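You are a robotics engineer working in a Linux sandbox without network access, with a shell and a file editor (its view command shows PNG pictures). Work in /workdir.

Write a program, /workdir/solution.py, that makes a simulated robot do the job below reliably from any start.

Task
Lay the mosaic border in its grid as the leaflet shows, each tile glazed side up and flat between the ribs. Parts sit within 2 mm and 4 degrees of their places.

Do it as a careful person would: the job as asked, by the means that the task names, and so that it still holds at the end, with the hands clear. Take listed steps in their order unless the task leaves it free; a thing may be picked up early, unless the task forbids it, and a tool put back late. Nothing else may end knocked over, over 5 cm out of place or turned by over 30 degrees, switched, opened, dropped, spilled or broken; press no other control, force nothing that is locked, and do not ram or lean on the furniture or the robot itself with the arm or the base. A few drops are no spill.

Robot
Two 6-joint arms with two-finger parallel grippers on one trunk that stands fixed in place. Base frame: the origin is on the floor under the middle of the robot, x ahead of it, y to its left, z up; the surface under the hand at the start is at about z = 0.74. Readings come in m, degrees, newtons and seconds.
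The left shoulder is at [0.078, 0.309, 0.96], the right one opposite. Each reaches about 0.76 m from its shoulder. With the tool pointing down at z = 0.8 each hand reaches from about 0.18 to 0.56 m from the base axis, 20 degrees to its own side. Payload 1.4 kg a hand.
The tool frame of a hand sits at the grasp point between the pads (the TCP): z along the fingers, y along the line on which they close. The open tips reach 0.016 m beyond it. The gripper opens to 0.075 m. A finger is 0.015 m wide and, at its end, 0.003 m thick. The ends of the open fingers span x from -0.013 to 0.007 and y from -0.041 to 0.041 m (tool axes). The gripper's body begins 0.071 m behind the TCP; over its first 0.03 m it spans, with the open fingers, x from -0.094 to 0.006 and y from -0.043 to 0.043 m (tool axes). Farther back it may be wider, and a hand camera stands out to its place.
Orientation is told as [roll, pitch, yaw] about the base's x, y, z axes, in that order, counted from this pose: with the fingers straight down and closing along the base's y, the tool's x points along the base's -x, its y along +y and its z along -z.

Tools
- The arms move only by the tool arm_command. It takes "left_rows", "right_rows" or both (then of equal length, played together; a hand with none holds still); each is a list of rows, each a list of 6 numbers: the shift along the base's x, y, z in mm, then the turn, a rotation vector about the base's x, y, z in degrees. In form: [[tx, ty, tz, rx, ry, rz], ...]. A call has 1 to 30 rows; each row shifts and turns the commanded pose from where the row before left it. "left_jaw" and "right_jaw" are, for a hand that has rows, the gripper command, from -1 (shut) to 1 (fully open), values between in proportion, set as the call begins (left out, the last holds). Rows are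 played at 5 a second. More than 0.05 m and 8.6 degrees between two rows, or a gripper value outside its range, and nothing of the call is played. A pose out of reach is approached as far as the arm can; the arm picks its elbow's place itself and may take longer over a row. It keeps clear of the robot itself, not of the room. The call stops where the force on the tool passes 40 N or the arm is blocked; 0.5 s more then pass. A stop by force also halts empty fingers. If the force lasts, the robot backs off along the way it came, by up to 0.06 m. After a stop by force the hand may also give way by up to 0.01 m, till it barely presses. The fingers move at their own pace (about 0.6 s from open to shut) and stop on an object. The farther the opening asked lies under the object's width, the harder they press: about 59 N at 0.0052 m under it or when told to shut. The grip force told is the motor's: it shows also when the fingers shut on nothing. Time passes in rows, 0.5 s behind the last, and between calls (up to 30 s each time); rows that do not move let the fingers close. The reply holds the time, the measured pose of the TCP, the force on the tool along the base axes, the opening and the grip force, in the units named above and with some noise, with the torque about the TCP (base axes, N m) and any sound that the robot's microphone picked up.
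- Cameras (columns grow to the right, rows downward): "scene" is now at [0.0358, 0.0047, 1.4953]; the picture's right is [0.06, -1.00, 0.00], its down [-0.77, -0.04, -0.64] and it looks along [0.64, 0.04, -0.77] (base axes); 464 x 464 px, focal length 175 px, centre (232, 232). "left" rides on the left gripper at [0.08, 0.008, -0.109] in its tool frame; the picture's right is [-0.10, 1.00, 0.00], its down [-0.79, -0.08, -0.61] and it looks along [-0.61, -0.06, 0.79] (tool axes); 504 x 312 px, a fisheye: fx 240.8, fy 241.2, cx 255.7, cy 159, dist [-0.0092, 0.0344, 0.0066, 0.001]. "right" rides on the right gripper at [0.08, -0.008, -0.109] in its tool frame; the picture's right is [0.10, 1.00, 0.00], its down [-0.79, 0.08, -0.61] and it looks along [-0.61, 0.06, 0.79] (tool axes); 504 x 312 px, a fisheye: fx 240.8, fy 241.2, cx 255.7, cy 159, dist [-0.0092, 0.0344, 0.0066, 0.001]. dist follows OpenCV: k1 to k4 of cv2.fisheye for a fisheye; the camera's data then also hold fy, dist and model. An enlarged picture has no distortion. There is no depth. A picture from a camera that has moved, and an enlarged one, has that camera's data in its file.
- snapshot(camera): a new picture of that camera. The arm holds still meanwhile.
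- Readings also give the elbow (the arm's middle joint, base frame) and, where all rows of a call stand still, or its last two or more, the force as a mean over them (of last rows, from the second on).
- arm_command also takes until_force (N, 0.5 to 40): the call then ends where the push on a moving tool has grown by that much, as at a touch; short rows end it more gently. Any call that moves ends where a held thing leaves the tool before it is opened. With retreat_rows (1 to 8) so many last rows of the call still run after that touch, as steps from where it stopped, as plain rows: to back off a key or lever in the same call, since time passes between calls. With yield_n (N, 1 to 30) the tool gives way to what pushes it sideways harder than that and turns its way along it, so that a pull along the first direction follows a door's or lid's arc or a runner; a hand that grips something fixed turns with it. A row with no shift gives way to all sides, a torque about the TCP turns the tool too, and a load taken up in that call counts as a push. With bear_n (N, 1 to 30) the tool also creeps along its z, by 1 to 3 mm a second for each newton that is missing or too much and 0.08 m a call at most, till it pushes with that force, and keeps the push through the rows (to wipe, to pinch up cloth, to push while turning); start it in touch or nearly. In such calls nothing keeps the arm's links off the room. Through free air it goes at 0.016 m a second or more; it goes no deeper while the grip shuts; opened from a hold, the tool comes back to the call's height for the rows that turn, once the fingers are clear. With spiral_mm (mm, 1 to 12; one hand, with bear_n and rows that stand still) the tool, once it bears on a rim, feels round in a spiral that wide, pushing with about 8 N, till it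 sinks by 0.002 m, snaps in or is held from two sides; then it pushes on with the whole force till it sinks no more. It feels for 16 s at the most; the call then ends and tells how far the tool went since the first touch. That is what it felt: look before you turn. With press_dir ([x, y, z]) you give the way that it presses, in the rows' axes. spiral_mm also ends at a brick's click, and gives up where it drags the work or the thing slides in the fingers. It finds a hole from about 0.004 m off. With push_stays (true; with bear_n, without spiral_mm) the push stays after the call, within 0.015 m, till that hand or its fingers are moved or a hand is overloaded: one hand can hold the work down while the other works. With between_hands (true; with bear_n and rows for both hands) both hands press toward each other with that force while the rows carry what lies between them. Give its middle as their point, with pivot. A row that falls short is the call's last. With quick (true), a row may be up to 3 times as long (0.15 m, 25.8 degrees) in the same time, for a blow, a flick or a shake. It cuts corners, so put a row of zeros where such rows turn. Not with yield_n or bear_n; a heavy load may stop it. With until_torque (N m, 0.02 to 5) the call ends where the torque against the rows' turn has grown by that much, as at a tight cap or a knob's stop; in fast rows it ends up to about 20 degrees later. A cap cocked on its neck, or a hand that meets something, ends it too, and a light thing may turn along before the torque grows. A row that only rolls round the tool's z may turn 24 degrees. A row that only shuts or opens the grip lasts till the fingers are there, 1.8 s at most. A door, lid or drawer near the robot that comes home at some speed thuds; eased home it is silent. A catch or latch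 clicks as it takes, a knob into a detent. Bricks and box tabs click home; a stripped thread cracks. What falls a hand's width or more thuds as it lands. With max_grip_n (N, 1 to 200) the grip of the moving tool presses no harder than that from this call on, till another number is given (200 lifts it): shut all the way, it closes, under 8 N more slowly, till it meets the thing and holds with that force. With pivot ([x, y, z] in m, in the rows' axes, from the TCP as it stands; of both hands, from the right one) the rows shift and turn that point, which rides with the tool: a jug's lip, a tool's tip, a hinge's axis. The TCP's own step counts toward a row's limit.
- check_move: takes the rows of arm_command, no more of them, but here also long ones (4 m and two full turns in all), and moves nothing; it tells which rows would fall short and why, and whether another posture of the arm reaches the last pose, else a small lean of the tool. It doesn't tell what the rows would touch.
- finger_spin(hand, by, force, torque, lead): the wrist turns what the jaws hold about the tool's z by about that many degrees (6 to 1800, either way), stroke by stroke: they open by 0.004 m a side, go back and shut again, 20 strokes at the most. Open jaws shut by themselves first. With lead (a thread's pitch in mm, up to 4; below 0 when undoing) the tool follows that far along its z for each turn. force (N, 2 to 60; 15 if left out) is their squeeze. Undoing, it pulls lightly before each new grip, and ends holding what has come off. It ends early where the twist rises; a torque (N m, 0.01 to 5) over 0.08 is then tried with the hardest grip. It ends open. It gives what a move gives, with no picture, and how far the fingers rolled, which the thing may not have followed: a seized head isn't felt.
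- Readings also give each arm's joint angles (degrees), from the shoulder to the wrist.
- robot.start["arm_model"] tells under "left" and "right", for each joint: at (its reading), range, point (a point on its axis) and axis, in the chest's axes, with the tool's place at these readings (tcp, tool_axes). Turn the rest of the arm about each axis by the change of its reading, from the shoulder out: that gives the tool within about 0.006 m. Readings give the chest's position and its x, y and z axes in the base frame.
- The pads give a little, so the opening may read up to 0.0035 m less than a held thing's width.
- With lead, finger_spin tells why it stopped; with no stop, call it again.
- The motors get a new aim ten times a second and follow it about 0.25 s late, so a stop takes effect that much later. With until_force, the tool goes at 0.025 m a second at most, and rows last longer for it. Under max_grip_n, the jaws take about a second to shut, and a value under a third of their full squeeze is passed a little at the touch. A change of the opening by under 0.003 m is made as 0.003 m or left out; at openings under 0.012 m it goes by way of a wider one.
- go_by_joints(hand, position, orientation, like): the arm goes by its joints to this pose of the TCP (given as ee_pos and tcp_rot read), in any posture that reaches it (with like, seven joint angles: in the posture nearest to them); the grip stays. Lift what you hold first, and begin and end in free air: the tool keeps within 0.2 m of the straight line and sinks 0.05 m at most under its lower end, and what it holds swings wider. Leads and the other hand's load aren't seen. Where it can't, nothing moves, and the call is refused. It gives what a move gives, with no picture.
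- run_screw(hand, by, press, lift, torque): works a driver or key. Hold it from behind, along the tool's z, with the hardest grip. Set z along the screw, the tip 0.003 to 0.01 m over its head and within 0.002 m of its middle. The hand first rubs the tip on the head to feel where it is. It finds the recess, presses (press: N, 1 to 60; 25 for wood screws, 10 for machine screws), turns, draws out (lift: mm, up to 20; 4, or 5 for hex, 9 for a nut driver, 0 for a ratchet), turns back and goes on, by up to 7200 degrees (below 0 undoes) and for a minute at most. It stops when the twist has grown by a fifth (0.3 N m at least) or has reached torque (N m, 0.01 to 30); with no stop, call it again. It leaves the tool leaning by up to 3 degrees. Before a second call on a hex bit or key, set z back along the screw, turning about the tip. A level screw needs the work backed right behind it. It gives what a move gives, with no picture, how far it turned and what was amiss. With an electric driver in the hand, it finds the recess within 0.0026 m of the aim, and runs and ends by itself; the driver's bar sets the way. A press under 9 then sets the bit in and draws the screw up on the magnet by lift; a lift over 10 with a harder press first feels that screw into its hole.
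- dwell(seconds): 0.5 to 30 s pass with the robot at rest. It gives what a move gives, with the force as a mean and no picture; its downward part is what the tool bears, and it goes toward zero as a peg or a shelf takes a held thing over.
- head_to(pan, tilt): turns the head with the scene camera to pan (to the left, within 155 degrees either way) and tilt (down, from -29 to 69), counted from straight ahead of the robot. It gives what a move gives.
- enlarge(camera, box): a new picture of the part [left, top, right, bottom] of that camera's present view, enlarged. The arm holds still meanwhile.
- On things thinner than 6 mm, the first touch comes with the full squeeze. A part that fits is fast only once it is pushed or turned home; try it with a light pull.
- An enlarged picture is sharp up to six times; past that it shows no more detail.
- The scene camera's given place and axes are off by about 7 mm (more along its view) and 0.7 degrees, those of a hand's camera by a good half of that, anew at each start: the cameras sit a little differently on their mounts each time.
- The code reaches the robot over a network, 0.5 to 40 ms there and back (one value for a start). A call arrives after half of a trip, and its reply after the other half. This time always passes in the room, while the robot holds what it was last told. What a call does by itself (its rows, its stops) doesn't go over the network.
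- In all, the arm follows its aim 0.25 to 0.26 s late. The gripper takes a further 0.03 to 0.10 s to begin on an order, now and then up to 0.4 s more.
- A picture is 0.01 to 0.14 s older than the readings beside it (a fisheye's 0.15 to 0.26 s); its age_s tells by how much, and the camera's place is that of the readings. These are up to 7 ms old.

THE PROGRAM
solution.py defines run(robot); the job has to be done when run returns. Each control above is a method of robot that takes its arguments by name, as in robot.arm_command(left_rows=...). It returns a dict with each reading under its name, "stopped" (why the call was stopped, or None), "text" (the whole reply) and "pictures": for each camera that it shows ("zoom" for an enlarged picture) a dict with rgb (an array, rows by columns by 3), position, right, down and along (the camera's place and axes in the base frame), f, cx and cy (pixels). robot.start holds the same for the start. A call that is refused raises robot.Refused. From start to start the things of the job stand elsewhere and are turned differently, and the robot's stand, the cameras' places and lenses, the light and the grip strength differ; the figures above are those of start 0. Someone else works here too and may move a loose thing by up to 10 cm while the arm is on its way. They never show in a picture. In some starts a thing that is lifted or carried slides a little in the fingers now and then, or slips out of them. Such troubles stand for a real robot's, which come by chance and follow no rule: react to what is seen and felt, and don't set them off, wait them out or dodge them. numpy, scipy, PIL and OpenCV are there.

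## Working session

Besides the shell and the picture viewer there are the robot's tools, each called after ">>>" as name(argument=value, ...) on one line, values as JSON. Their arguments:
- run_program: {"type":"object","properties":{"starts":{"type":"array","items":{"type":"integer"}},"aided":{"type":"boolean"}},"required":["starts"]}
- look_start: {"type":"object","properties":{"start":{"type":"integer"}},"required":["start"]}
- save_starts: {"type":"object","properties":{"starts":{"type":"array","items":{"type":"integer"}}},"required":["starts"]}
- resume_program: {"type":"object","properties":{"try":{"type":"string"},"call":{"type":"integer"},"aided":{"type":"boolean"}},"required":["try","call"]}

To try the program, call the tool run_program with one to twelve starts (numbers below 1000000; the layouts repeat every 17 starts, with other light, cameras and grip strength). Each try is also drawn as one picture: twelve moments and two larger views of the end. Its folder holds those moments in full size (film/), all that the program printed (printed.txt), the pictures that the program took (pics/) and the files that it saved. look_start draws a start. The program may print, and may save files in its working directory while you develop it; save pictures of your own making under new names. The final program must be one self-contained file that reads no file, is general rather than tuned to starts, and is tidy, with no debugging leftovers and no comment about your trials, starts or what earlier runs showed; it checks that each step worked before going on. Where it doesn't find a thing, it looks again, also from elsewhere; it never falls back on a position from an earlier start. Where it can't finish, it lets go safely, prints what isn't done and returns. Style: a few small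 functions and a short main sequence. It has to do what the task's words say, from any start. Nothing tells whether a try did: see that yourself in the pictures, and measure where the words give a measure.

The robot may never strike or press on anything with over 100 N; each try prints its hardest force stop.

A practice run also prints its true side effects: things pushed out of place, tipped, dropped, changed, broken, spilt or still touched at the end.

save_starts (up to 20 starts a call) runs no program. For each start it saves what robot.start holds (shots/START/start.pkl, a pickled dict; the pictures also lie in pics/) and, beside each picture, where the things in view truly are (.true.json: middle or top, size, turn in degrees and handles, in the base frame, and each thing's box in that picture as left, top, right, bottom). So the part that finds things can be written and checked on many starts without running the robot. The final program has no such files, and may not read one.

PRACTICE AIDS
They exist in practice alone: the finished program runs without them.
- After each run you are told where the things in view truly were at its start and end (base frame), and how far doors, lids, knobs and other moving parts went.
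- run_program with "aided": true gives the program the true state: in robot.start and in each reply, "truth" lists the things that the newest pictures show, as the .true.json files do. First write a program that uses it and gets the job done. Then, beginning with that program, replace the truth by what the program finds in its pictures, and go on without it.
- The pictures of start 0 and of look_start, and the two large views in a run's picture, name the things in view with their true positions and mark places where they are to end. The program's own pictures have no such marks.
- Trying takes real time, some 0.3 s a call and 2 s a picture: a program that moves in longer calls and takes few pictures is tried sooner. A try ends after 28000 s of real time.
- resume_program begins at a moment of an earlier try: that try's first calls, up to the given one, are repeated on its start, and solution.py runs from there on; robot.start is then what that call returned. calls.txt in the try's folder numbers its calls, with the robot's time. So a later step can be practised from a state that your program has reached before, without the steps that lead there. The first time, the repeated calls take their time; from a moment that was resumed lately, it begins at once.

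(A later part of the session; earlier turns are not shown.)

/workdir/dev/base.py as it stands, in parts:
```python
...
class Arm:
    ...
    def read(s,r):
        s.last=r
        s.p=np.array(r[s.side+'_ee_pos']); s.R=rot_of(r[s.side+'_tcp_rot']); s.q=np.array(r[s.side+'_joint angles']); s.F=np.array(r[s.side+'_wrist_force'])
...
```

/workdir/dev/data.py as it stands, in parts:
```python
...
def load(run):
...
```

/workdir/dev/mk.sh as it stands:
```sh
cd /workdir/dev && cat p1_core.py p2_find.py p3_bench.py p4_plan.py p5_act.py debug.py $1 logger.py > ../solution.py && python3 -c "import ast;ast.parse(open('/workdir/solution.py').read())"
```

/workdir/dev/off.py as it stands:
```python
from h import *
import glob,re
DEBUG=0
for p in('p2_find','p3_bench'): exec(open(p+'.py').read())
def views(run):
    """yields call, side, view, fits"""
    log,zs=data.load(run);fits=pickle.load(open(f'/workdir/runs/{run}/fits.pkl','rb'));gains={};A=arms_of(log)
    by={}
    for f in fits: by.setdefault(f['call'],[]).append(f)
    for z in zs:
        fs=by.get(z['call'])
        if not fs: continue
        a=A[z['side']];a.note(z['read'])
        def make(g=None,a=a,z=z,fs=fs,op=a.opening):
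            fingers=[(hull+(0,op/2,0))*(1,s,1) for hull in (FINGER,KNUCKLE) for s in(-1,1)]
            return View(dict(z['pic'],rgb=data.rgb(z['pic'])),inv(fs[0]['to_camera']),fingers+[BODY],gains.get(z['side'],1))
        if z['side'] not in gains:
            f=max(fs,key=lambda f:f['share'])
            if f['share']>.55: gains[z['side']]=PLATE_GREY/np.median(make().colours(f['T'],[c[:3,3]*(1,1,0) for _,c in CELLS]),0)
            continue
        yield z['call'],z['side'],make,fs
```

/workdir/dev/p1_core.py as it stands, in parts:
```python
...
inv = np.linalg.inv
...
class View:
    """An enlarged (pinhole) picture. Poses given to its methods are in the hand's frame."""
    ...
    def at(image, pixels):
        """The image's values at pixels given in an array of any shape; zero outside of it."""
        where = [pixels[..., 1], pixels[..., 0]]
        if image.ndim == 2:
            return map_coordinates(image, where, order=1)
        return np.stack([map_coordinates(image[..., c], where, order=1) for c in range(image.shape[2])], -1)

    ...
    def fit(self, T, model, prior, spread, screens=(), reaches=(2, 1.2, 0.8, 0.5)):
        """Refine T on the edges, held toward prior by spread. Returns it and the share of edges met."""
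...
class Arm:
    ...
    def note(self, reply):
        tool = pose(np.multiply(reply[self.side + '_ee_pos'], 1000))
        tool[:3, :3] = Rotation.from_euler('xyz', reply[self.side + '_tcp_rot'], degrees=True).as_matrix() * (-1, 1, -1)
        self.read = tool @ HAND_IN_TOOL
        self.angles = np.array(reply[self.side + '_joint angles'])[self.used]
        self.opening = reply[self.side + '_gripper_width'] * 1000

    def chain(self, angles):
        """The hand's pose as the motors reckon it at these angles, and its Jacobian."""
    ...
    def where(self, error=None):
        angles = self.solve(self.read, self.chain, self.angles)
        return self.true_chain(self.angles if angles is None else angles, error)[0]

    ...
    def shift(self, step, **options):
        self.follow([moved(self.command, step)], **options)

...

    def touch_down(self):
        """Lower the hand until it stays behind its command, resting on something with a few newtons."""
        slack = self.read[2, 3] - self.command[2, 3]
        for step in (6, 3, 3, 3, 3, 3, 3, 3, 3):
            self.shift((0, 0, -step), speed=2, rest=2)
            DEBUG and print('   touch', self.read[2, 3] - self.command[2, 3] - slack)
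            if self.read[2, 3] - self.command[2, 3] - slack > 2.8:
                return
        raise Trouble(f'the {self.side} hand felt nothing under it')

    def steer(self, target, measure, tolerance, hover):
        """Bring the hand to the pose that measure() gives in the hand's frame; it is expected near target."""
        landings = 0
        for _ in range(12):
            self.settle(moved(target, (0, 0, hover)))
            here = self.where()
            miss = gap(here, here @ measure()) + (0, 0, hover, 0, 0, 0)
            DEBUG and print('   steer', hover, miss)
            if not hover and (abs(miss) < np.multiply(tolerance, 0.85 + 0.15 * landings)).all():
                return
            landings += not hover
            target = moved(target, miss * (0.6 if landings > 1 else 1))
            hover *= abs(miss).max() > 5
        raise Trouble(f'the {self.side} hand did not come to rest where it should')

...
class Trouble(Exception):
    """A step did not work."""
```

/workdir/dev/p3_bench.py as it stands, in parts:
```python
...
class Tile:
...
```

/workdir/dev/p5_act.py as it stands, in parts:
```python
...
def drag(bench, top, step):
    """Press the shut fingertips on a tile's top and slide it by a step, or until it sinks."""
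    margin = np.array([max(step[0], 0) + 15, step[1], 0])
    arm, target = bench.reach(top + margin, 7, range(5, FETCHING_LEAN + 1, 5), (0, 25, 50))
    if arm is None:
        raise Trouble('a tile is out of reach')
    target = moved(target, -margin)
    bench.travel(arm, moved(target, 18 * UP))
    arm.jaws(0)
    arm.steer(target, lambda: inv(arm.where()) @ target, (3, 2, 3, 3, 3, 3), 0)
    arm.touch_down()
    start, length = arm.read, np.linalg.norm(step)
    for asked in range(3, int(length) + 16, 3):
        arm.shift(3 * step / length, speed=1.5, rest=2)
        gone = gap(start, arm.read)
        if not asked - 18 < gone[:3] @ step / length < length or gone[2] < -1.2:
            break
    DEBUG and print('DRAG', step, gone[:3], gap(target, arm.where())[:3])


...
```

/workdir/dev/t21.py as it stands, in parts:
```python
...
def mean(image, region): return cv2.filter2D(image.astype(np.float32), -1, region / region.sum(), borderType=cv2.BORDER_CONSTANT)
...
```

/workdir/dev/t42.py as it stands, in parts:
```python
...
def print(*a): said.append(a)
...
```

```bash
cd /workdir/dev && for r in 300 302 303; do echo $r; awk '$1<=50' ../runs/028_start$r/debug.txt | cut -c1-200; done
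```

```text
300
6 left [-5.31 -1.04  5.08  0.05  0.    0.07] 0.14695512839995217
8    found grid [465.51 117.89 761.99  -2.01  -1.47   0.5 ] 0.89
10    grid [-0.75 -0.59  1.38 -0.23  0.12  0.09] 0.9
12    grid [ 1.08  0.22  0.91 -0.09  0.15 -0.16] 0.86
14    grid [ 0.2  -0.06  0.7  -0.09  0.05  0.13] 0.85
20 right [ 1.27  4.03 -3.75  0.1  -0.   -0.27] 0.2806244817589345
22    found grid [452.29 126.78 755.83  -0.95   0.93   2.42] 0.88
24 LEAFLET True
28    scan ('square', 'yellow') [423.18 342.05 753.93  -1.22] 1.51 0.73
28    scan ('narrow', 'brown') [498.02 343.72 753.41   3.36] 0.9 0.99
28    scan ('narrow', 'red') [421.27 423.96 754.53  -1.03] 0.84 0.66
28    scan ('narrow', 'red') [589.35 412.63 752.73 176.17] 0.54 0.57
28    scan ('narrow', 'green') [587.93 343.86 754.02   0.48] 0.46 0.89
30    scan ('narrow', 'brown') [499.43 341.82 753.79   3.27] 0.94 0.79
30    scan ('square', 'green') [507.87 422.52 754.67   2.05] 0.7 0.41
30    scan ('narrow', 'green') [590.17 341.87 754.28   0.35] 0.63 0.85
30    scan ('square', 'brown') [588.41 204.04 754.04  -1.46] 0.56 0.22
32    scan ('square', 'red') [591.56 423.07 753.73  -2.95] 0.78 0.86
32    scan ('narrow', 'green') [591.78 341.35 754.01   0.5 ] 0.68 0.94
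32    scan ('narrow', 'brown') [591.08 234.65 754.13 168.82] 0.29 0.25
34    scan ('square', 'brown') [589.76 219.61 752.88  -2.88] 0.83 0.85
34    scan ('narrow', 'black') [597.03 143.2  753.31 108.7 ] 0.61 0.81
34    scan ('narrow', 'red') [597.27  56.16 753.96 172.75] 0.33 0.14
36    scan ('square', 'yellow') [ 593.86 -103.56  752.87    2.01] 0.84 0.85
36    scan ('square', 'red') [583.03  31.98 753.15  47.08] 0.81 0.83
39    scan ('square', 'yellow') [ 507.86 -108.56  752.36    1.77] 1.48 0.76
39    scan ('square', 'black') [ 508.51 -190.66  752.99   -0.31] 0.48 0.89
39    scan ('narrow', 'green') [ 579.09 -189.78  753.8    90.18] 0.3 0.7
41    scan ('square', 'black') [ 507.55 -188.38  752.89   -0.31] 0.67 0.9
43    scan ('narrow', 'yellow') [ 410.88 -186.04  754.04  122.3 ] 1.45 0.78
43    scan ('narrow', 'red') [ 421.04 -103.45  753.92    1.11] 0.92 0.82
43 TILES 14 Counter({('square', 'green'): 2})
45    glimpse ('narrow', 'yellow') [ 411.86 -185.46  120.47] 1.31 0.0
45    glimpse ('square', 'yellow') [ 507.16 -100.67    0.47] 1.07 0.0
45    glimpse ('square', 'yellow') [ 581.17 -102.06    0.47] 0.93 0.0
45    glimpse ('narrow', 'red') [ 423.16 -101.37    0.47] 0.91 0.0
45    glimpse ('narrow', 'yellow') [598.97 -77.91  66.47] 0.32 0.0
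47    glimpse ('narrow', 'yellow') [ 414.03 -186.54  120.47] 1.35 0.0
47    glimpse ('square', 'yellow') [ 507.33 -101.77    0.47] 0.92 0.0
47    glimpse ('narrow', 'red') [ 425.34 -102.45    0.47] 0.89 0.0
47    glimpse ('narrow', 'yellow') [ 583.33 -101.14   90.47] 0.8 0.0
49    glimpse ('narrow', 'yellow') [ 415.07 -190.53  120.47] 1.34 0.0
49    glimpse ('square', 'yellow') [ 508.37 -105.76    0.47] 1.17 0.0
49    glimpse ('narrow', 'red') [ 424.37 -106.45    0.47] 1.03 0.0
49    glimpse ('square', 'yellow') [ 586.36 -105.11    0.47] 0.37 0.0
49    glimpse ('narrow', 'black') [552.32 -99.39  60.47] 0.31 0.5102040816326531
302
6 left [ 1.98  1.87  0.15  0.19 -0.    0.11] 0.19846965100663283
8    found grid [461.82  30.19 762.19   0.22   0.51  -1.11] 0.77
10    grid [ 3.3   0.25  3.66 -0.39  0.58  0.1 ] 0.85
12    grid [ 0.46  3.25 -0.29  0.27  0.31 -0.21] 0.75
14    grid [ 1.21  1.24  1.97 -0.2   0.21  0.1 ] 0.78
20 right [-5.59  2.23  1.77 -0.32 -0.   -0.27] 0.2399468887074363
22    found grid [467.58  60.52 778.89   5.05  -2.35  -0.18] 0.89
24    grid [ 1.36  1.96  2.84 -0.13  0.46 -0.14] 0.91
26    grid [ 1.56 -1.64 -0.91 -0.79  0.37  0.04] 0.78
28    grid [ 1.14 -0.24  1.82 -0.    0.17 -0.18] 0.84
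30 LEAFLET True
33    scan ('square', 'yellow') [422.01 256.38 753.54  -2.76] 1.4 0.48
33    scan ('narrow', 'red') [422.45 337.61 754.02  -3.26] 0.97 0.75
33    scan ('narrow', 'brown') [504.35 254.4  753.69   1.65] 0.81 0.39
33    scan ('narrow', 'red') [590.04 321.01 752.62 173.58] 0.47 0.39
33    scan ('narrow', 'green') [584.69 253.19 753.79  -1.18] 0.47 0.73
35    scan ('narrow', 'brown') [504.78 253.17 753.75   1.58] 0.86 0.42
35    scan ('square', 'green') [507.32 334.73 752.8    0.03] 0.74 0.76
35    scan ('square', 'brown') [579.49 134.1  754.48  -4.49] 0.61 0.56
35    scan ('narrow', 'green') [586.13 251.81 753.68  -1.4 ] 0.51 0.77
37    scan ('square', 'red') [591.1  333.21 752.95  -4.64] 0.7 0.73
37    scan ('narrow', 'green') [587.02 252.23 753.68  -1.09] 0.57 0.78
37    scan ('narrow', 'brown') [505.3  253.6  753.17   3.51] 0.36 0.52
39    scan ('narrow', 'black') [584.49  29.45 754.02   0.94] 0.43 0.4
41    scan ('square', 'yellow') [ 591.97 -196.19  754.13    0.72] 0.49 0.45
44    scan ('square', 'yellow') [ 581.77 -198.38  752.48    0.08] 1.18 0.67
44    scan ('square', 'green') [ 580.11 -279.96  753.27   -1.52] 0.61 0.81
44    scan ('narrow', 'red') [581.57 -90.88 753.43   2.52] 0.4 0.44
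46    scan ('square', 'yellow') [ 487.74 -209.5   753.11   74.75] 1.36 0.69
46    scan ('square', 'red') [580.08 -73.95 752.97   2.09] 0.59 0.42
46    scan ('square', 'black') [ 496.73 -275.31  753.14   -1.7 ] 0.56 0.69
46    scan ('narrow', 'red') [ 437.87 -195.58  754.01  155.83] 0.44 0.13
48    scan ('narrow', 'yellow') [ 412.31 -273.46  753.98    1.75] 1.22 0.56
48    scan ('narrow', 'red') [ 414.72 -191.79  753.77   -0.33] 0.99 0.78
48 TILES 13 Counter({('square', 'red'): 1, ('narrow', 'black'): 1})
50    glimpse ('square', 'yellow') [ 488.98 -209.16   76.89] 1.24 0.0
50    glimpse ('narrow', 'yellow') [ 413.71 -273.71   -1.11] 1.21 0.0
50    glimpse ('square', 'yellow') [ 577.31 -192.88   -1.11] 1.01 0.0
50    glimpse ('narrow', 'red') [ 415.3  -191.73   -1.11] 1.0 0.0
50    glimpse ('narrow', 'yellow') [ 599.74 -171.31   58.89] 0.32 0.10204081632653061
50    glimpse ('narrow', 'yellow') [ 600.96 -211.34  112.89] 0.29 0.0
303
6 left [ 6.63 -1.02  0.76  0.14 -0.   -0.11] 0.17112591481659933
8    found grid [454.02  75.89 758.11  -1.64   2.39  -0.69] 0.85
10    grid [ 1.49  0.    3.6  -0.43  0.25  0.02] 0.87
12    grid [ 0.65  2.17  1.75  0.01  0.14 -0.17] 0.79
14    grid [ 0.64  0.58  1.82 -0.2   0.09  0.2 ] 0.84
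20 right [-3.65 -2.05  3.02 -0.2  -0.   -0.3 ] 0.3741186535195311
22    found grid [458.08  99.2  772.71   1.52  -1.69   3.24] 0.75
24    grid [-0.44  2.36  3.19 -0.36  0.51 -0.04] 0.83
26    grid [ 0.75 -2.14 -1.66 -0.66  0.4   0.1 ] 0.76
28    grid [ 1.16 -0.09  1.9  -0.06  0.32 -0.16] 0.8
31 LEAFLET True
34    scan ('square', 'yellow') [413.16 301.99 753.63  -2.59] 1.61 0.57
34    scan ('narrow', 'brown') [504.89 319.16 753.3  124.48] 0.89 0.69
34    scan ('narrow', 'red') [408.76 401.54 754.25 170.12] 0.76 0.66
34    scan ('narrow', 'green') [580.78 300.32 753.33  -0.62] 0.71 0.81
36    scan ('narrow', 'brown') [506.19 316.06 753.54 124.32] 0.96 0.74
36    scan ('square', 'green') [499.8  379.84 753.34   0.38] 0.76 0.95
36    scan ('square', 'brown') [575.97 177.44 753.74  -3.06] 0.61 0.52
38    scan ('narrow', 'brown') [509.52 314.48 754.24 124.79] 1.05 0.65
38    scan ('square', 'red') [595.05 390.66 753.2   60.57] 0.44 0.79
40    scan ('square', 'brown') [580.15 175.91 753.51  -4.  ] 0.71 0.82
40    scan ('narrow', 'black') [579.12  75.99 753.35   2.34] 0.49 0.45
40    scan ('narrow', 'red') [581.98   6.61 753.49 169.41] 0.29 0.5
42    scan ('square', 'yellow') [ 581.98 -151.16  754.53    1.  ] 0.61 0.56
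42    scan ('narrow', 'red') [567.94  -8.35 754.78  79.72] 0.38 0.55
45    scan ('square', 'yellow') [ 570.87 -151.24  753.66    0.81] 1.05 0.47
45    scan ('square', 'yellow') [ 504.41 -162.13  753.84   60.02] 0.78 0.24
45    scan ('square', 'green') [ 584.29 -214.92  752.87    2.66] 0.41 0.57
47    scan ('square', 'yellow') [ 499.23 -155.99  753.49   59.55] 1.41 0.25
47    scan ('square', 'red') [571.23 -12.15 754.12  79.9 ] 1.01 0.41
47    scan ('square', 'black') [ 489.78 -228.58  752.69   -1.68] 0.63 0.58
49    scan ('narrow', 'yellow') [ 405.72 -226.64  753.75    1.26] 1.44 0.57
49    scan ('square', 'yellow') [ 499.04 -154.44  753.52   59.6 ] 1.3 0.35
49    scan ('narrow', 'red') [ 407.29 -145.35  753.84   -0.26] 1.03 0.54
49 TILES 13 Counter({('square', 'yellow'): 1, ('square', 'red'): 1, ('narrow', 'black'): 1})
```

```bash
cd /workdir/dev && cat h.py data.py && cat > t65.py <<'E'
from h import *
import glob
out=[]
for d in sorted(glob.glob('/workdir/runs/02[6-8]_start*')):
    log=pickle.load(open(d+'/log.pkl','rb'))
    for i,(n,k,r) in enumerate(log):
        if n!='arm_command': continue
        s=list(k)[0].split('_')[0]
        if k.get(s+'_jaw')==-1 and log[i-1][0]=='arm_command':
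            p=log[i-1][2];q=log[i-2][2]
            if s+'_wrist_force' not in q: continue
            out.append((p[s+'_wrist_force'][2],r[s+'_wrist_force'][2],np.linalg.norm(r[s+'_wrist_force']),q[s+'_wrist_force'][2],(r[s+'_ee_pos'][2]-p[s+'_ee_pos'][2])*1000,p[s+'_gripper_width']*1000,r[s+'_gripper_width']*1000,np.hypot(*p[s+'_ee_pos'][:2])*1000,p[s+'_tcp_rot'][1],int(d[-3:]),i))
out=np.array(out);print(len(out));print(np.percentile(out,[0,5,25,50,75,95,100],axis=0));print(out[np.argsort(-out[:,0])[:15]]);print(out[np.argsort(-out[:,2])[:15]])
E
python3 t65.py
```

```text
import sys,pickle,numpy as np,cv2,json
sys.path.insert(0,'/workdir/dev')
import data
exec(open('/workdir/dev/p1_core.py').read())
np.set_printoptions(precision=2,suppress=True,linewidth=200)
class Fake:
    def __init__(s,log):
        s.start=dict(log[0][2]); s.start['pictures']={c:dict(p,rgb=np.zeros((312,504,3))) for c,p in s.start['pictures'].items()}
def arms_of(log):
    r=Fake(log); return {s:Arm(r,s) for s in('left','right')}
def view_of(arm,z):
    arm.note(z['read']); p=dict(z['pic'],rgb=data.rgb(z['pic']))
    fingers = [(hull + (0, arm.opening / 2, 0)) * (1, side, 1) for hull in (FINGER, KNUCKLE) for side in (-1, 1)]
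    return View(p,arm.mount,fingers+[BODY])
def tile(ims,cols,name='/workdir/pics/m.png',scale=1):
    ims=[cv2.resize(np.asarray(i,np.uint8),None,fx=scale,fy=scale,interpolation=cv2.INTER_AREA) for i in ims]
    while len(ims)%cols: ims.append(ims[0]*0)
    cv2.imwrite(name,np.vstack([np.hstack(ims[i:i+cols]) for i in range(0,len(ims),cols)])[...,::-1])
import pickle,glob,json,numpy as np,cv2
from PIL import Image
def load(run):
    log=pickle.load(open(f'/workdir/runs/{run}/log.pkl','rb'))
    zf=sorted(glob.glob(f'/workdir/runs/{run}/pics/*_zoom.png'),key=lambda f:int(f.split('/')[-1].split('_')[0]))
    out=[];last=log[0][2];k=0
    for i,(n,kw,r) in enumerate(log):
        if 'left_ee_pos' in r: last=r
        if n=='enlarge' and 'pictures' in r:
            p=dict(r['pictures']['zoom']); p['file']=zf[k]; k+=1
            out.append(dict(pic=p,side=kw['camera'],read=last,call=i,reply=r))
    return log,out
def rgb(p): return np.asarray(Image.open(p['file']).convert('RGB'))
354
[[ -0.3   -0.7    0.95  -1.4   -2.2   35.9    0.   329.72 -44.1  200.    58.  ]
 [  6.3    6.07   6.58   3.    -0.4   36.4   21.2  337.06 -33.04 201.    86.65]
 [  8.5    8.3    8.73   4.72  -0.1   36.9   21.5  444.93 -25.08 207.   197.  ]
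 [ 10.    10.3   10.49   5.8    0.    61.7   46.8  553.14 -16.8  212.   341.  ]
 [ 11.9   12.28  12.39   7.     0.1   61.9   47.   607.57  -6.83 300.   481.75]
 [ 15.8   15.43  15.83   9.2    0.3   62.2   47.1  671.93  -2.47 304.   621.4 ]
 [ 22.    21.7   22.32  14.1    2.3   75.1   47.2  734.47   0.2  305.   738.  ]]
[[ 22.    21.7   22.32  12.5    0.4   36.1   21.3  470.14 -28.   201.   300.  ]
 [ 21.6   20.6   20.87  11.8   -0.2   37.    21.6  455.3  -23.6  302.   474.  ]
 [ 19.7    6.8    7.04  10.4    2.3   36.8   31.2  499.61 -19.6  302.   253.  ]
 [ 19.    19.1   19.69  11.7    0.    36.9   21.3  473.14 -23.   213.   197.  ]
 [ 18.9   20.1   20.21  12.1   -0.2   36.8   21.4  500.34 -20.   302.   273.  ]
 [ 18.7   15.5   16.3   10.8    0.4   61.6   47.   549.71 -27.3  304.   115.  ]
 [ 18.6   20.5   21.39  10.9   -0.3   37.    21.4  455.8  -24.3  200.   372.  ]
 [ 18.5   16.9   16.93  10.6    0.    37.    21.5  476.21 -21.6  202.    87.  ]
 [ 17.5   15.4   15.62   8.4    0.4   36.6   21.4  479.   -20.6  212.   155.  ]
 [ 17.5   16.    16.62   9.2   -0.1   36.7   21.2  480.35 -20.9  301.    80.  ]
 [ 17.2   19.1   19.17  10.9   -0.1   36.9   21.5  506.34 -11.5  214.    93.  ]
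 [ 16.9   16.8   16.9    8.2    0.1   36.9   21.5  475.03 -22.   304.    87.  ]
 [ 16.5   18.1   18.85  11.9    0.    37.    21.5  530.68 -31.4  202.   140.  ]
 [ 16.4   14.4   14.98   8.4    0.2   61.3   47.   335.58 -15.2  206.   199.  ]
 [ 16.3   16.5   16.64   9.8   -0.1   36.6   21.5  345.77  -6.7  300.   584.  ]]
[[ 22.    21.7   22.32  12.5    0.4   36.1   21.3  470.14 -28.   201.   300.  ]
 [ 18.6   20.5   21.39  10.9   -0.3   37.    21.4  455.8  -24.3  200.   372.  ]
 [ 21.6   20.6   20.87  11.8   -0.2   37.    21.6  455.3  -23.6  302.   474.  ]
 [ 18.9   20.1   20.21  12.1   -0.2   36.8   21.4  500.34 -20.   302.   273.  ]
 [ 19.    19.1   19.69  11.7    0.    36.9   21.3  473.14 -23.   213.   197.  ]
 [ 17.2   19.1   19.17  10.9   -0.1   36.9   21.5  506.34 -11.5  214.    93.  ]
 [ 16.5   18.1   18.85  11.9    0.    37.    21.5  530.68 -31.4  202.   140.  ]
 [ 18.5   16.9   16.93  10.6    0.    37.    21.5  476.21 -21.6  202.    87.  ]
 [ 16.9   16.8   16.9    8.2    0.1   36.9   21.5  475.03 -22.   304.    87.  ]
 [ 15.7   16.6   16.76  10.7    0.    62.3   47.   444.69 -16.3  216.    59.  ]
 [ 16.3   16.5   16.64   9.8   -0.1   36.6   21.5  345.77  -6.7  300.   584.  ]
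 [ 17.5   16.    16.62   9.2   -0.1   36.7   21.2  480.35 -20.9  301.    80.  ]
 [ 14.8   16.4   16.41   7.9   -0.1   61.8   47.   343.56  -9.1  212.   488.  ]
 [ 16.1   16.3   16.3    8.9    0.4   35.9   21.5  340.09 -13.5  210.   445.  ]
 [ 18.7   15.5   16.3   10.8    0.4   61.6   47.   549.71 -27.3  304.   115.  ]]
```

```bash
cd /workdir/dev && cat > t66.py <<'E'
from h import *
import glob,re
seqs=[]
for d in sorted(glob.glob('/workdir/runs/02[4-8]_start*')):
    log=pickle.load(open(d+'/log.pkl','rb'));cur=[];last=-5
    for l in open(d+'/debug.txt'):
        m=re.match(r'(\d+)\s+touch (\S+)',l)
        if m:
            i=int(m[1]);n,k,r=log[i];s=list(k)[0].split('_')[0]
            if i!=last+1:
                j=i-1
                while s+'_wrist_force' not in log[j][2]: j-=1
                cur=[(0,log[j][2][s+'_wrist_force'][2])];seqs.append(cur)
            cur.append((float(m[2]),r[s+'_wrist_force'][2]));last=i
P=np.array([(a,f,f-q[0][1]) for q in seqs for a,f in q[1:]])
print(len(seqs),'start force',np.percentile([q[0][1] for q in seqs],[0,1,50,99,100]))
for lo,hi in zip([-9,-.5,.5,1,1.5,2,2.4,2.8,3.5,4.5],[-.5,.5,1,1.5,2,2.4,2.8,3.5,4.5,9]):
    k=(P[:,0]>lo)&(P[:,0]<=hi)
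    if k.any(): print(lo,hi,k.sum(),np.percentile(P[k,1],[0,5,50,95,100]))
for th in (7,8,9):
    e=[next(f for a,f in q[1:] if a>2.8 or f>th) for q in seqs if q[-1][0]>2.8];a=[next(a for a,f in q[1:] if a>2.8 or f>th) for q in seqs if q[-1][0]>2.8]
    print(th,np.percentile(e,[0,5,50,95,100]),np.percentile(a,[0,5,50,95,100]))
E
python3 t66.py
```

```text
Traceback (most recent call last):
  File "/workdir/dev/t66.py", line 6, in <module>
    for l in open(d+'/debug.txt'):
             ~~~~^^^^^^^^^^^^^^^^
FileNotFoundError: [Errno 2] No such file or directory: '/workdir/runs/024_start7/debug.txt'
```

```bash
cd /workdir/dev && sed -i "s#02\[4-8\]_start\*'#02[4-8]_start*/debug.txt'#; s#    log=pickle.load(open(d+'/log.pkl','rb'));cur#    d=d[:-10];log=pickle.load(open(d+'/log.pkl','rb'));cur#" t66.py && python3 t66.py
```

```text
645 start force [-1.4 -0.9  0.5  1.6  2. ]
-9 -0.5 114 [-1.2  -0.73  0.3   4.    8.7 ]
-0.5 0.5 150 [-1.5  -0.55  0.55  4.8   7.9 ]
0.5 1 109 [-0.7  -0.52  2.9   8.04 13.  ]
1 1.5 126 [-0.7   0.18  4.95  9.15 19.3 ]
1.5 2 169 [-0.8   2.58  5.8  10.6  16.8 ]
2 2.4 119 [-0.3   4.06  6.6  11.52 15.  ]
2.4 2.8 109 [-0.5   3.    6.4  12.16 17.5 ]
2.8 3.5 188 [ 0.1   4.83  8.25 17.1  27.3 ]
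3.5 4.5 302 [ 4.4   6.5  10.4  18.99 30.  ]
4.5 9 155 [ 6.    7.74 11.2  20.13 30.  ]
7 [ 0.1   5.8   9.   13.68 18.2 ] [-1.1   1.5   3.41  4.81  5.25]
8 [ 0.1   5.8   9.5  14.54 20.7 ] [-1.1   1.81  3.62  4.82  5.25]
9 [ 0.1   5.8   9.9  15.28 20.9 ] [0.6  2.1  3.72 4.9  5.25]
```

```bash
cd /workdir/dev && cat >> t66.py <<'E'
print('false?');
for q in seqs:
    if (q[-1][0]>2.8 and q[-1][1]<4.5) or any(f>7 and a<0.7 for a,f in q) or q[-1][1]>23: print([(round(a,1),f) for a,f in q])
for w,th in ((3,4.5),(3,4),(2,5),(2,4.5)):
    r=[next(((a,f) for a,f in q[1:] if a+f/w>th),(np.nan,np.nan)) for q in seqs]
    r=np.array(r);print(w,th,np.isnan(r[:,0]).sum(),np.nanpercentile(r,[0,1,5,50,95,100],axis=0).T)
E
python3 t66.py | tail -n +15
```

```text
false?
[(0, 1.2), (2.8, 4.4)]
[(0, 0.2), (-2.2, -0.9), (-1.9, 0.4), (-2.4, -0.3), (-1.6, 5.4), (0.6, 13.0), (3.2, 18.5)]
[(0, 0.1), (1.2, 0.0), (2.2, 0.6), (3.5, 4.4)]
[(0, 0.3), (-0.6, -0.3), (0.8, 2.9), (2.8, 16.7), (5.1, 23.9)]
[(0, 0.9), (-1.0, 0.7), (-1.0, 0.3), (0.6, 8.3), (3.1, 15.4)]
[(0, -0.5), (2.9, 3.3)]
[(0, -0.2), (-0.7, 0.4), (0.0, 4.8), (2.1, 15.0), (4.1, 23.5)]
[(0, 0.8), (3.0, 3.1)]
[(0, -0.3), (2.8, 3.1)]
[(0, 0.8), (-1.4, 0.9), (-1.3, 0.2), (-1.3, 0.3), (0.7, 7.8), (2.6, 16.8), (4.9, 25.6)]
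[(0, 0.6), (-0.2, 1.3), (-0.6, 0.1), (0.6, 6.1), (2.4, 17.5), (4.7, 30.0)]
[(0, 0.0), (-0.6, 0.7), (-0.1, 1.8), (1.9, 16.8), (3.9, 30.0)]
[(0, 0.9), (0.4, 7.9), (2.9, 14.8)]
[(0, -0.1), (0.5, 0.1), (0.4, 0.4), (0.6, 1.8), (2.3, 14.8), (4.9, 24.3)]
[(0, 0.6), (-1.6, 0.5), (-2.4, 0.6), (-1.1, 8.7), (1.0, 19.3), (3.0, 27.3)]
[(0, -0.1), (2.4, -0.5), (1.3, 0.1), (3.3, 0.1)]
[(0, 0.1), (-0.1, -0.2), (1.2, 0.1), (0.6, 0.1), (2.9, 4.3)]
[(0, 0.4), (-1.6, 0.0), (-2.0, -0.8), (-0.7, 4.0), (1.6, 14.3), (3.7, 28.0)]
[(0, 0.1), (-0.2, -0.1), (-0.6, -0.1), (0.5, 7.2), (3.0, 14.1)]
[(0, 1.3), (-1.0, 0.2), (-1.0, 0.5), (-0.5, 2.7), (1.2, 13.4), (3.5, 23.4)]
[(0, 0.5), (3.2, 4.0)]
3 4.5 7 [[ 0.6   1.56  2.    3.41  4.7   5.2 ]
 [ 4.    4.94  5.89  9.1  14.9  21.  ]]
3 4 2 [[ 0.6   1.24  1.71  3.09  4.32  5.01]
 [ 3.1   4.4   5.2   8.4  14.   20.9 ]]
2 5 4 [[ 0.6   1.2   1.62  3.1   4.49  5.1 ]
 [ 4.    4.8   5.6   8.4  13.6  20.7 ]]
2 4.5 2 [[ 0.6   0.96  1.41  2.7   4.04  5.01]
 [ 3.1   4.2   4.9   7.6  12.8  19.3 ]]
```

```bash
cd /workdir/dev && python3 - <<'E'
s=open('p1_core.py').read()
s=s.replace("""        self.opening = reply[self.side + '_gripper_width'] * 1000
""","""        self.opening = reply[self.side + '_gripper_width'] * 1000
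        self.push = reply[self.side + '_wrist_force'][2]
""")
old=s[s.index("    def touch_down(self):"):s.index("    def steer(self")]
new='''    def touch_down(self, firmness=4.5):
        """Lower the hand until it rests on something: it then lags behind its command and pushes a few newtons."""
        def resistance():
            return self.read[2, 3] - self.command[2, 3] + self.push / 2

        free = resistance()
        for step in (6, 3, 3, 3, 3, 3, 3, 3, 3):
            self.shift((0, 0, -step), speed=2, rest=2)
            DEBUG and print('   touch', resistance() - free, self.push)
            if resistance() - free > firmness:
                return
        raise Trouble(f'the {self.side} hand felt nothing under it')

'''
s=s.replace(old,new)
open('p1_core.py','w').write(s)
s=open('p5_act.py').read()
s=s.replace("""(3, 2, 3, 3, 3, 3), 0)
    arm.touch_down()""","""(3, 2, 3, 3, 3, 3), 0)
    arm.touch_down(firmness=6.5)""")
open('p5_act.py','w').write(s)
E
cat > t67.py <<'E'
# all logged fits again with variants of find_edges
from off import *
import sys
def peaks(self, rows, spot, normal, reach):
        steps = np.arange(-reach - 1.5, reach + 1.6, 0.5)
        sideways = normal[:, None, None, ::-1] * (-1, 1) * np.array([-3, -1.5, 0, 1.5, 3])[:, None]
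        probes = spot[:, None, None] + normal[:, None, None] * steps[:, None, None] + sideways
        profile = self.at(self.tone, probes).mean(2)
        rise, steps = profile[:, 4:] - profile[:, :-4], steps[3:-3]
        contrast = np.sqrt(1.5 * rise.mean(2) ** 2 + 12 * rise.var(2))
        strength = np.where(rows[:, 6:9].any(1)[:, None], rise[..., 2] * 1.7, contrast)
        strength = strength * (self.at(self.free, probes[:, 2:-2, 2]) > 0)
        before,top,after=strength[:,:-2],strength[:,1:-1],strength[:,2:]
        top_=top*(top>=np.maximum(before,after))
        i, k = np.arange(len(rows)), (top_ * np.exp(-0.7 * (steps / reach) ** 2)).argmax(1)
        offset = steps + 0.25 * np.clip((before - after) / np.minimum(before - 2 * top + after, -1e-6), -1, 1)
        return offset[i,k], np.clip(top_[i,k] / 0.25 - 0.5, 0, 1)
orig=View.find_edges
out=[]
for d in sorted(glob.glob(sys.argv[1])):
    run=d.split('/')[-1];txt=open(d+'/debug.txt').read();log=pickle.load(open(d+'/log.pkl','rb'))
    for call,side,make,fs in views(run):
        lines=re.findall(rf"^{call} +(\w+) (.*)",txt,re.M);v=make()
        if not lines: continue
        what=lines[0][0]
        if what=='glimpse': continue
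        if what in('tile','held','grid') and call%3: continue
        res=[]
        for f in fs:
            t=Tile(('narrow' if f['size'] is not None and f['size'][1]<30 else 'square',''),None)
            model={'grid_edges':grid_edges,'edges':t.edges,'rim':t.rim}[f['name']]
            k=dict(reaches=(1.5,1,.8)) if f['name']=='rim' else {}
            r=[]
            for fe in (orig,peaks):
                View.find_edges=fe;r.append(v.fit(f['start'],model,f['prior'],f['spread'],f['screens'],**k))
            res.append((f['name'],r))
        out.append((run,call,what,lines,res,log[call][2].get('truth')))
pickle.dump(out,open(sys.argv[2],'wb'))
E
(python3 t67.py '/workdir/runs/028_start*' /tmp/v_a.pkl &  python3 t67.py '/workdir/runs/027_start*' /tmp/v_b.pkl; wait) 2>&1 | tail -5
```

```text
(no output)
```

```bash
cd /workdir/dev && cat > t68.py <<'E'
from h import *
import re
O=pickle.load(open('/tmp/v_a.pkl','rb'))+pickle.load(open('/tmp/v_b.pkl','rb'))
def best(fits,v): return max((f[1][v] for f in fits),key=lambda r:r[1])
P=[0,1,5,25,50,95,100]
S={}
for run,call,what,lines,res,truth in O:
    if what=='scan':
        lines=[l for l in lines if l[0]=='scan']
        if len(res)!=2*len(lines): continue
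        for j,(_,l) in enumerate(lines):
            m=re.match(r"\('(\w+)', '(\w+)'\) \[(.*?)\]",l);x,y,z,yaw=map(float,m[3].split())
            ts=[t for t in truth if 'tile' in t['name']];t=min(ts,key=lambda t:np.hypot(t['centre'][0]*1000-x,t['centre'][1]*1000-y))
            per=90 if m[1]=='square' else 180
            dy=abs((yaw-t['yaw']-90+per/2)%per-per/2)
            ok=t['name'].startswith(m[1]) and np.hypot(t['centre'][0]*1000-x,t['centre'][1]*1000-y)<28 and (dy<7 or (m[1]=='narrow' and abs(dy-90)<0))
            S.setdefault('scan '+str(ok),[]).append([best(res[2*j:2*j+2],v)[1] for v in (0,1)]+[0])
    elif what in('tile','held','grid'):
        for nm in ('edges','grid_edges'):
            fs=[f for f in res if f[0]==nm][:2]
            if fs:
                a,b=best(fs,0),best(fs,1)
                S.setdefault(what+' '+nm,[]).append([a[1],b[1],np.linalg.norm((inv(a[0])@b[0] if nm=='edges' else inv(a[0])-inv(b[0]))[:3,3])])
    elif what=='LAID':
        sh=np.array([[f[1][v][1] for f in res] for v in (0,1)])
        if sh.shape[1]==9:
            rib='0.766' in lines[0][1] or '0.765' in lines[0][1]
            S.setdefault('rim share '+str(rib),[]).append([*sh[:,0],0]);S.setdefault('rim margin '+str(rib),[]).append([*(sh[:,1:].max(1)-sh[:,0]),0])
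for k,v in S.items():
    print(k,len(v));print(np.percentile(v,P,axis=0).T)
E
python3 t68.py
```

```text
grid grid_edges 117
[[0.56 0.56 0.62 0.71 0.75 0.9  0.92]
 [0.71 0.76 0.79 0.85 0.91 0.97 1.  ]
 [0.   0.01 0.01 0.02 0.05 0.54 1.86]]
scan True 287
[[0.22 0.25 0.43 0.6  0.78 0.96 1.  ]
 [0.45 0.61 0.75 0.91 0.97 1.   1.  ]
 [0.   0.   0.   0.   0.   0.   0.  ]]
scan False 99
[[0.05 0.06 0.08 0.44 0.55 0.86 0.91]
 [0.18 0.2  0.23 0.6  0.83 1.   1.  ]
 [0.   0.   0.   0.   0.   0.   0.  ]]
tile edges 380
[[ 0.03  0.4   0.48  0.58  0.65  0.8   0.93]
 [ 0.36  0.58  0.79  0.86  0.9   1.    1.  ]
 [ 0.    0.01  0.01  0.03  0.06  0.53 12.7 ]]
held edges 354
[[0.46 0.57 0.6  0.66 0.7  0.82 0.92]
 [0.68 0.74 0.79 0.84 0.85 0.93 1.  ]
 [0.01 0.01 0.03 0.08 0.2  1.4  2.4 ]]
held grid_edges 350
[[0.37 0.61 0.67 0.74 0.78 0.9  0.94]
 [0.49 0.8  0.84 0.91 0.95 1.   1.  ]
 [0.   0.   0.01 0.02 0.05 0.29 4.02]]
rim share False 242
[[0.44 0.68 0.77 0.86 0.9  0.98 1.  ]
 [0.71 0.78 0.86 0.92 0.94 1.   1.  ]
 [0.   0.   0.   0.   0.   0.   0.  ]]
rim margin False 242
[[-0.51 -0.49 -0.46 -0.41 -0.36 -0.14  0.12]
 [-0.49 -0.48 -0.47 -0.42 -0.36 -0.18  0.08]
 [ 0.    0.    0.    0.    0.    0.    0.  ]]
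rim share True 4
[[0.43 0.43 0.44 0.48 0.5  0.55 0.55]
 [0.47 0.47 0.47 0.49 0.51 0.55 0.55]
 [0.   0.   0.   0.   0.   0.   0.  ]]
rim margin True 4
[[0.15 0.15 0.18 0.29 0.41 0.49 0.49]
 [0.3  0.3  0.31 0.36 0.44 0.51 0.52]
 [0.   0.   0.   0.   0.   0.   0.  ]]
```

```bash
cd /workdir/dev && cat >> t68.py <<'E'
print()
n=0
for run,call,what,lines,res,truth in O:
    if what=='scan':
        lines=[l for l in lines if l[0]=='scan']
        if len(res)!=2*len(lines): continue
        ts=[t for t in pickle.load(open(f'/workdir/runs/{run}/log.pkl','rb'))[0][2]['truth'] if 'tile' in t['name']]
        for j,(_,l) in enumerate(lines):
            m=re.match(r"\('(\w+)', '(\w+)'\) \[(.*?)\] (\S+)",l);x,y,z,yaw=map(float,m[3].split())
            t=min(ts,key=lambda t:np.hypot(t['centre'][0]*1000-x,t['centre'][1]*1000-y))
            per=90 if m[1]=='square' else 180
            dy=abs((yaw-t['yaw']-90+per/2)%per-per/2);dd=np.hypot(t['centre'][0]*1000-x,t['centre'][1]*1000-y)
            ok=t['name'].startswith(m[1]) and dd<30 and dy<7
            sh=[round(float(best(res[2*j:2*j+2],v)[1]),2) for v in (0,1)]
            if not ok and sh[1]>.4 or ok and sh[1]<.72: print(ok,run[-3:],call,m[1],m[2],t['name'][:6],round(dd),round(dy),'clarity',m[4],sh)
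E
python3 t68.py | sed -n '/^$/,$p' | sort | head -120
```

```text
False 207 46 narrow red square 20 2 clarity 0.41 [0.34, 0.62]
False 207 46 narrow yellow square 18 87 clarity 0.64 [0.37, 0.54]
False 207 46 square green square 30 3 clarity 0.68 [0.82, 0.96]
False 207 48 square black square 33 3 clarity 0.62 [0.72, 0.95]
False 207 50 narrow red narrow 31 3 clarity 1.01 [0.74, 0.97]
False 207 50 narrow yellow narrow 35 4 clarity 1.38 [0.46, 0.97]
False 208 28 narrow green square 9 1 clarity 0.31 [0.5, 0.67]
False 208 30 narrow red square 10 2 clarity 0.31 [0.59, 0.67]
False 208 39 narrow black square 17 89 clarity 0.32 [0.54, 0.59]
False 208 39 narrow red square 19 89 clarity 0.66 [0.45, 0.58]
False 209 34 narrow green square 12 5 clarity 0.28 [0.5, 0.67]
False 209 45 square green square 40 5 clarity 0.62 [0.82, 0.98]
False 209 45 square yellow square 33 4 clarity 1.31 [0.49, 0.98]
False 209 45 square yellow square 33 5 clarity 1.2 [0.49, 0.95]
False 209 47 narrow red narrow 33 5 clarity 0.83 [0.66, 0.94]
False 209 47 square black square 39 5 clarity 0.52 [0.78, 0.95]
False 209 47 square yellow square 32 5 clarity 1.42 [0.61, 0.99]
False 209 49 narrow red narrow 33 5 clarity 1.03 [0.75, 0.97]
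False 209 49 narrow yellow narrow 43 5 clarity 0.96 [0.49, 0.96]
False 210 40 narrow brown square 37 81 clarity 0.57 [0.26, 0.56]
False 210 42 square yellow square 35 5 clarity 0.5 [0.53, 0.92]
False 210 45 square green square 35 5 clarity 0.43 [0.75, 1.0]
False 210 47 square black square 37 4 clarity 0.53 [0.81, 0.94]
False 210 47 square yellow square 30 4 clarity 1.5 [0.64, 1.0]
False 210 49 narrow red narrow 34 5 clarity 1.05 [0.57, 0.82]
False 210 49 narrow yellow narrow 38 4 clarity 1.27 [0.78, 0.99]
False 211 34 narrow green square 37 3 clarity 0.34 [0.52, 0.68]
False 211 34 square red square 30 4 clarity 0.87 [0.74, 0.97]
False 211 36 square green square 30 3 clarity 0.79 [0.83, 0.95]
False 211 38 narrow green narrow 31 4 clarity 0.62 [0.73, 1.0]
False 211 47 narrow red narrow 11 33 clarity 0.3 [0.09, 0.97]
False 211 47 square red square 26 23 clarity 0.76 [0.11, 0.98]
False 212 34 narrow green square 14 0 clarity 0.34 [0.54, 0.67]
False 212 43 narrow yellow square 11 1 clarity 0.42 [0.57, 0.68]
False 212 45 narrow yellow square 11 90 clarity 0.77 [0.32, 0.57]
False 213 34 narrow green square 22 3 clarity 0.34 [0.6, 0.67]
False 213 34 narrow red square 24 84 clarity 0.66 [0.3, 0.49]
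False 213 45 narrow black square 11 87 clarity 0.29 [0.52, 0.59]
False 214 35 narrow green square 19 0 clarity 0.35 [0.59, 0.68]
False 214 44 narrow yellow square 5 5 clarity 0.29 [0.2, 0.5]
False 215 28 narrow red square 20 2 clarity 0.53 [0.41, 0.66]
False 215 30 narrow red square 21 0 clarity 0.3 [0.54, 0.71]
False 215 34 narrow red square 13 0 clarity 0.34 [0.51, 0.67]
False 215 39 narrow green square 18 89 clarity 0.32 [0.53, 0.67]
False 216 43 narrow yellow square 29 88 clarity 0.47 [0.55, 0.57]
False 216 45 narrow black square 32 88 clarity 0.29 [0.53, 0.57]
False 300 28 narrow red square 21 1 clarity 0.54 [0.57, 0.67]
False 300 32 narrow brown square 6 7 clarity 0.29 [0.25, 0.61]
False 300 39 narrow green square 19 89 clarity 0.3 [0.7, 0.73]
False 301 42 narrow yellow square 21 3 clarity 0.34 [0.43, 0.69]
False 301 44 narrow black square 30 88 clarity 0.27 [0.53, 0.55]
False 301 44 narrow yellow square 28 88 clarity 0.76 [0.45, 0.57]
False 302 33 narrow red square 13 3 clarity 0.47 [0.39, 0.64]
False 302 44 narrow red square 22 0 clarity 0.4 [0.44, 0.61]
False 303 40 narrow red square 12 1 clarity 0.29 [0.5, 0.63]
False 303 42 narrow red square 21 90 clarity 0.38 [0.55, 0.72]
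False 304 35 narrow brown narrow 32 1 clarity 0.77 [0.85, 0.97]
False 304 35 narrow green narrow 28 25 clarity 0.32 [0.53, 0.67]
False 304 35 narrow green narrow 31 0 clarity 0.46 [0.82, 1.0]
False 304 35 narrow red narrow 32 0 clarity 0.89 [0.69, 1.0]
False 304 35 square red square 33 1 clarity 0.63 [0.72, 0.98]
False 304 35 square yellow square 32 0 clarity 1.26 [0.86, 0.97]
False 304 37 narrow brown narrow 32 0 clarity 0.86 [0.73, 0.97]
False 304 37 narrow green narrow 31 1 clarity 0.6 [0.81, 1.0]
False 304 37 square brown square 32 0 clarity 0.77 [0.74, 0.99]
False 304 37 square green square 33 0 clarity 0.76 [0.9, 0.98]
False 304 39 narrow brown narrow 33 1 clarity 1.0 [0.78, 0.96]
False 304 39 narrow green narrow 32 0 clarity 0.64 [0.91, 1.0]
False 304 39 square red square 33 1 clarity 0.84 [0.83, 0.98]
False 304 41 narrow black narrow 35 0 clarity 0.45 [0.82, 0.83]
False 304 44 narrow black narrow 34 0 clarity 0.51 [0.66, 0.95]
False 304 44 square red square 33 0 clarity 0.75 [0.88, 1.0]
False 304 44 square yellow square 34 0 clarity 0.5 [0.71, 0.89]
False 304 46 narrow black square 42 90 clarity 0.32 [0.52, 0.56]
False 304 46 square green square 34 0 clarity 0.64 [0.87, 1.0]
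False 304 46 square yellow square 34 0 clarity 1.15 [0.85, 1.0]
False 304 46 square yellow square 34 0 clarity 1.38 [0.68, 1.0]
False 304 48 narrow yellow narrow 34 0 clarity 1.23 [0.47, 0.96]
False 304 48 square black square 34 0 clarity 0.66 [0.72, 0.92]
False 304 48 square red square 36 0 clarity 0.89 [0.78, 0.9]
False 304 48 square yellow square 35 0 clarity 1.46 [0.84, 0.99]
False 304 50 narrow red narrow 35 0 clarity 1.06 [0.85, 1.0]
False 305 42 narrow yellow square 23 1 clarity 0.29 [0.39, 0.64]
False 305 44 narrow black square 6 89 clarity 0.34 [0.58, 0.58]
True 207 41 narrow black narrow 16 3 clarity 0.44 [0.59, 0.69]
True 208 34 narrow black narrow 14 1 clarity 0.51 [0.52, 0.61]
True 210 36 square brown square 9 5 clarity 0.75 [0.56, 0.68]
True 212 34 narrow red narrow 3 0 clarity 0.66 [0.55, 0.68]
True 212 47 narrow yellow narrow 22 2 clarity 0.29 [0.23, 0.45]
True 213 36 square brown square 12 3 clarity 0.64 [0.57, 0.69]
True 213 40 narrow black narrow 8 3 clarity 0.51 [0.52, 0.6]
True 216 36 square brown square 9 2 clarity 0.67 [0.57, 0.71]
True 303 47 square yellow square 17 1 clarity 1.41 [0.25, 0.54]
```

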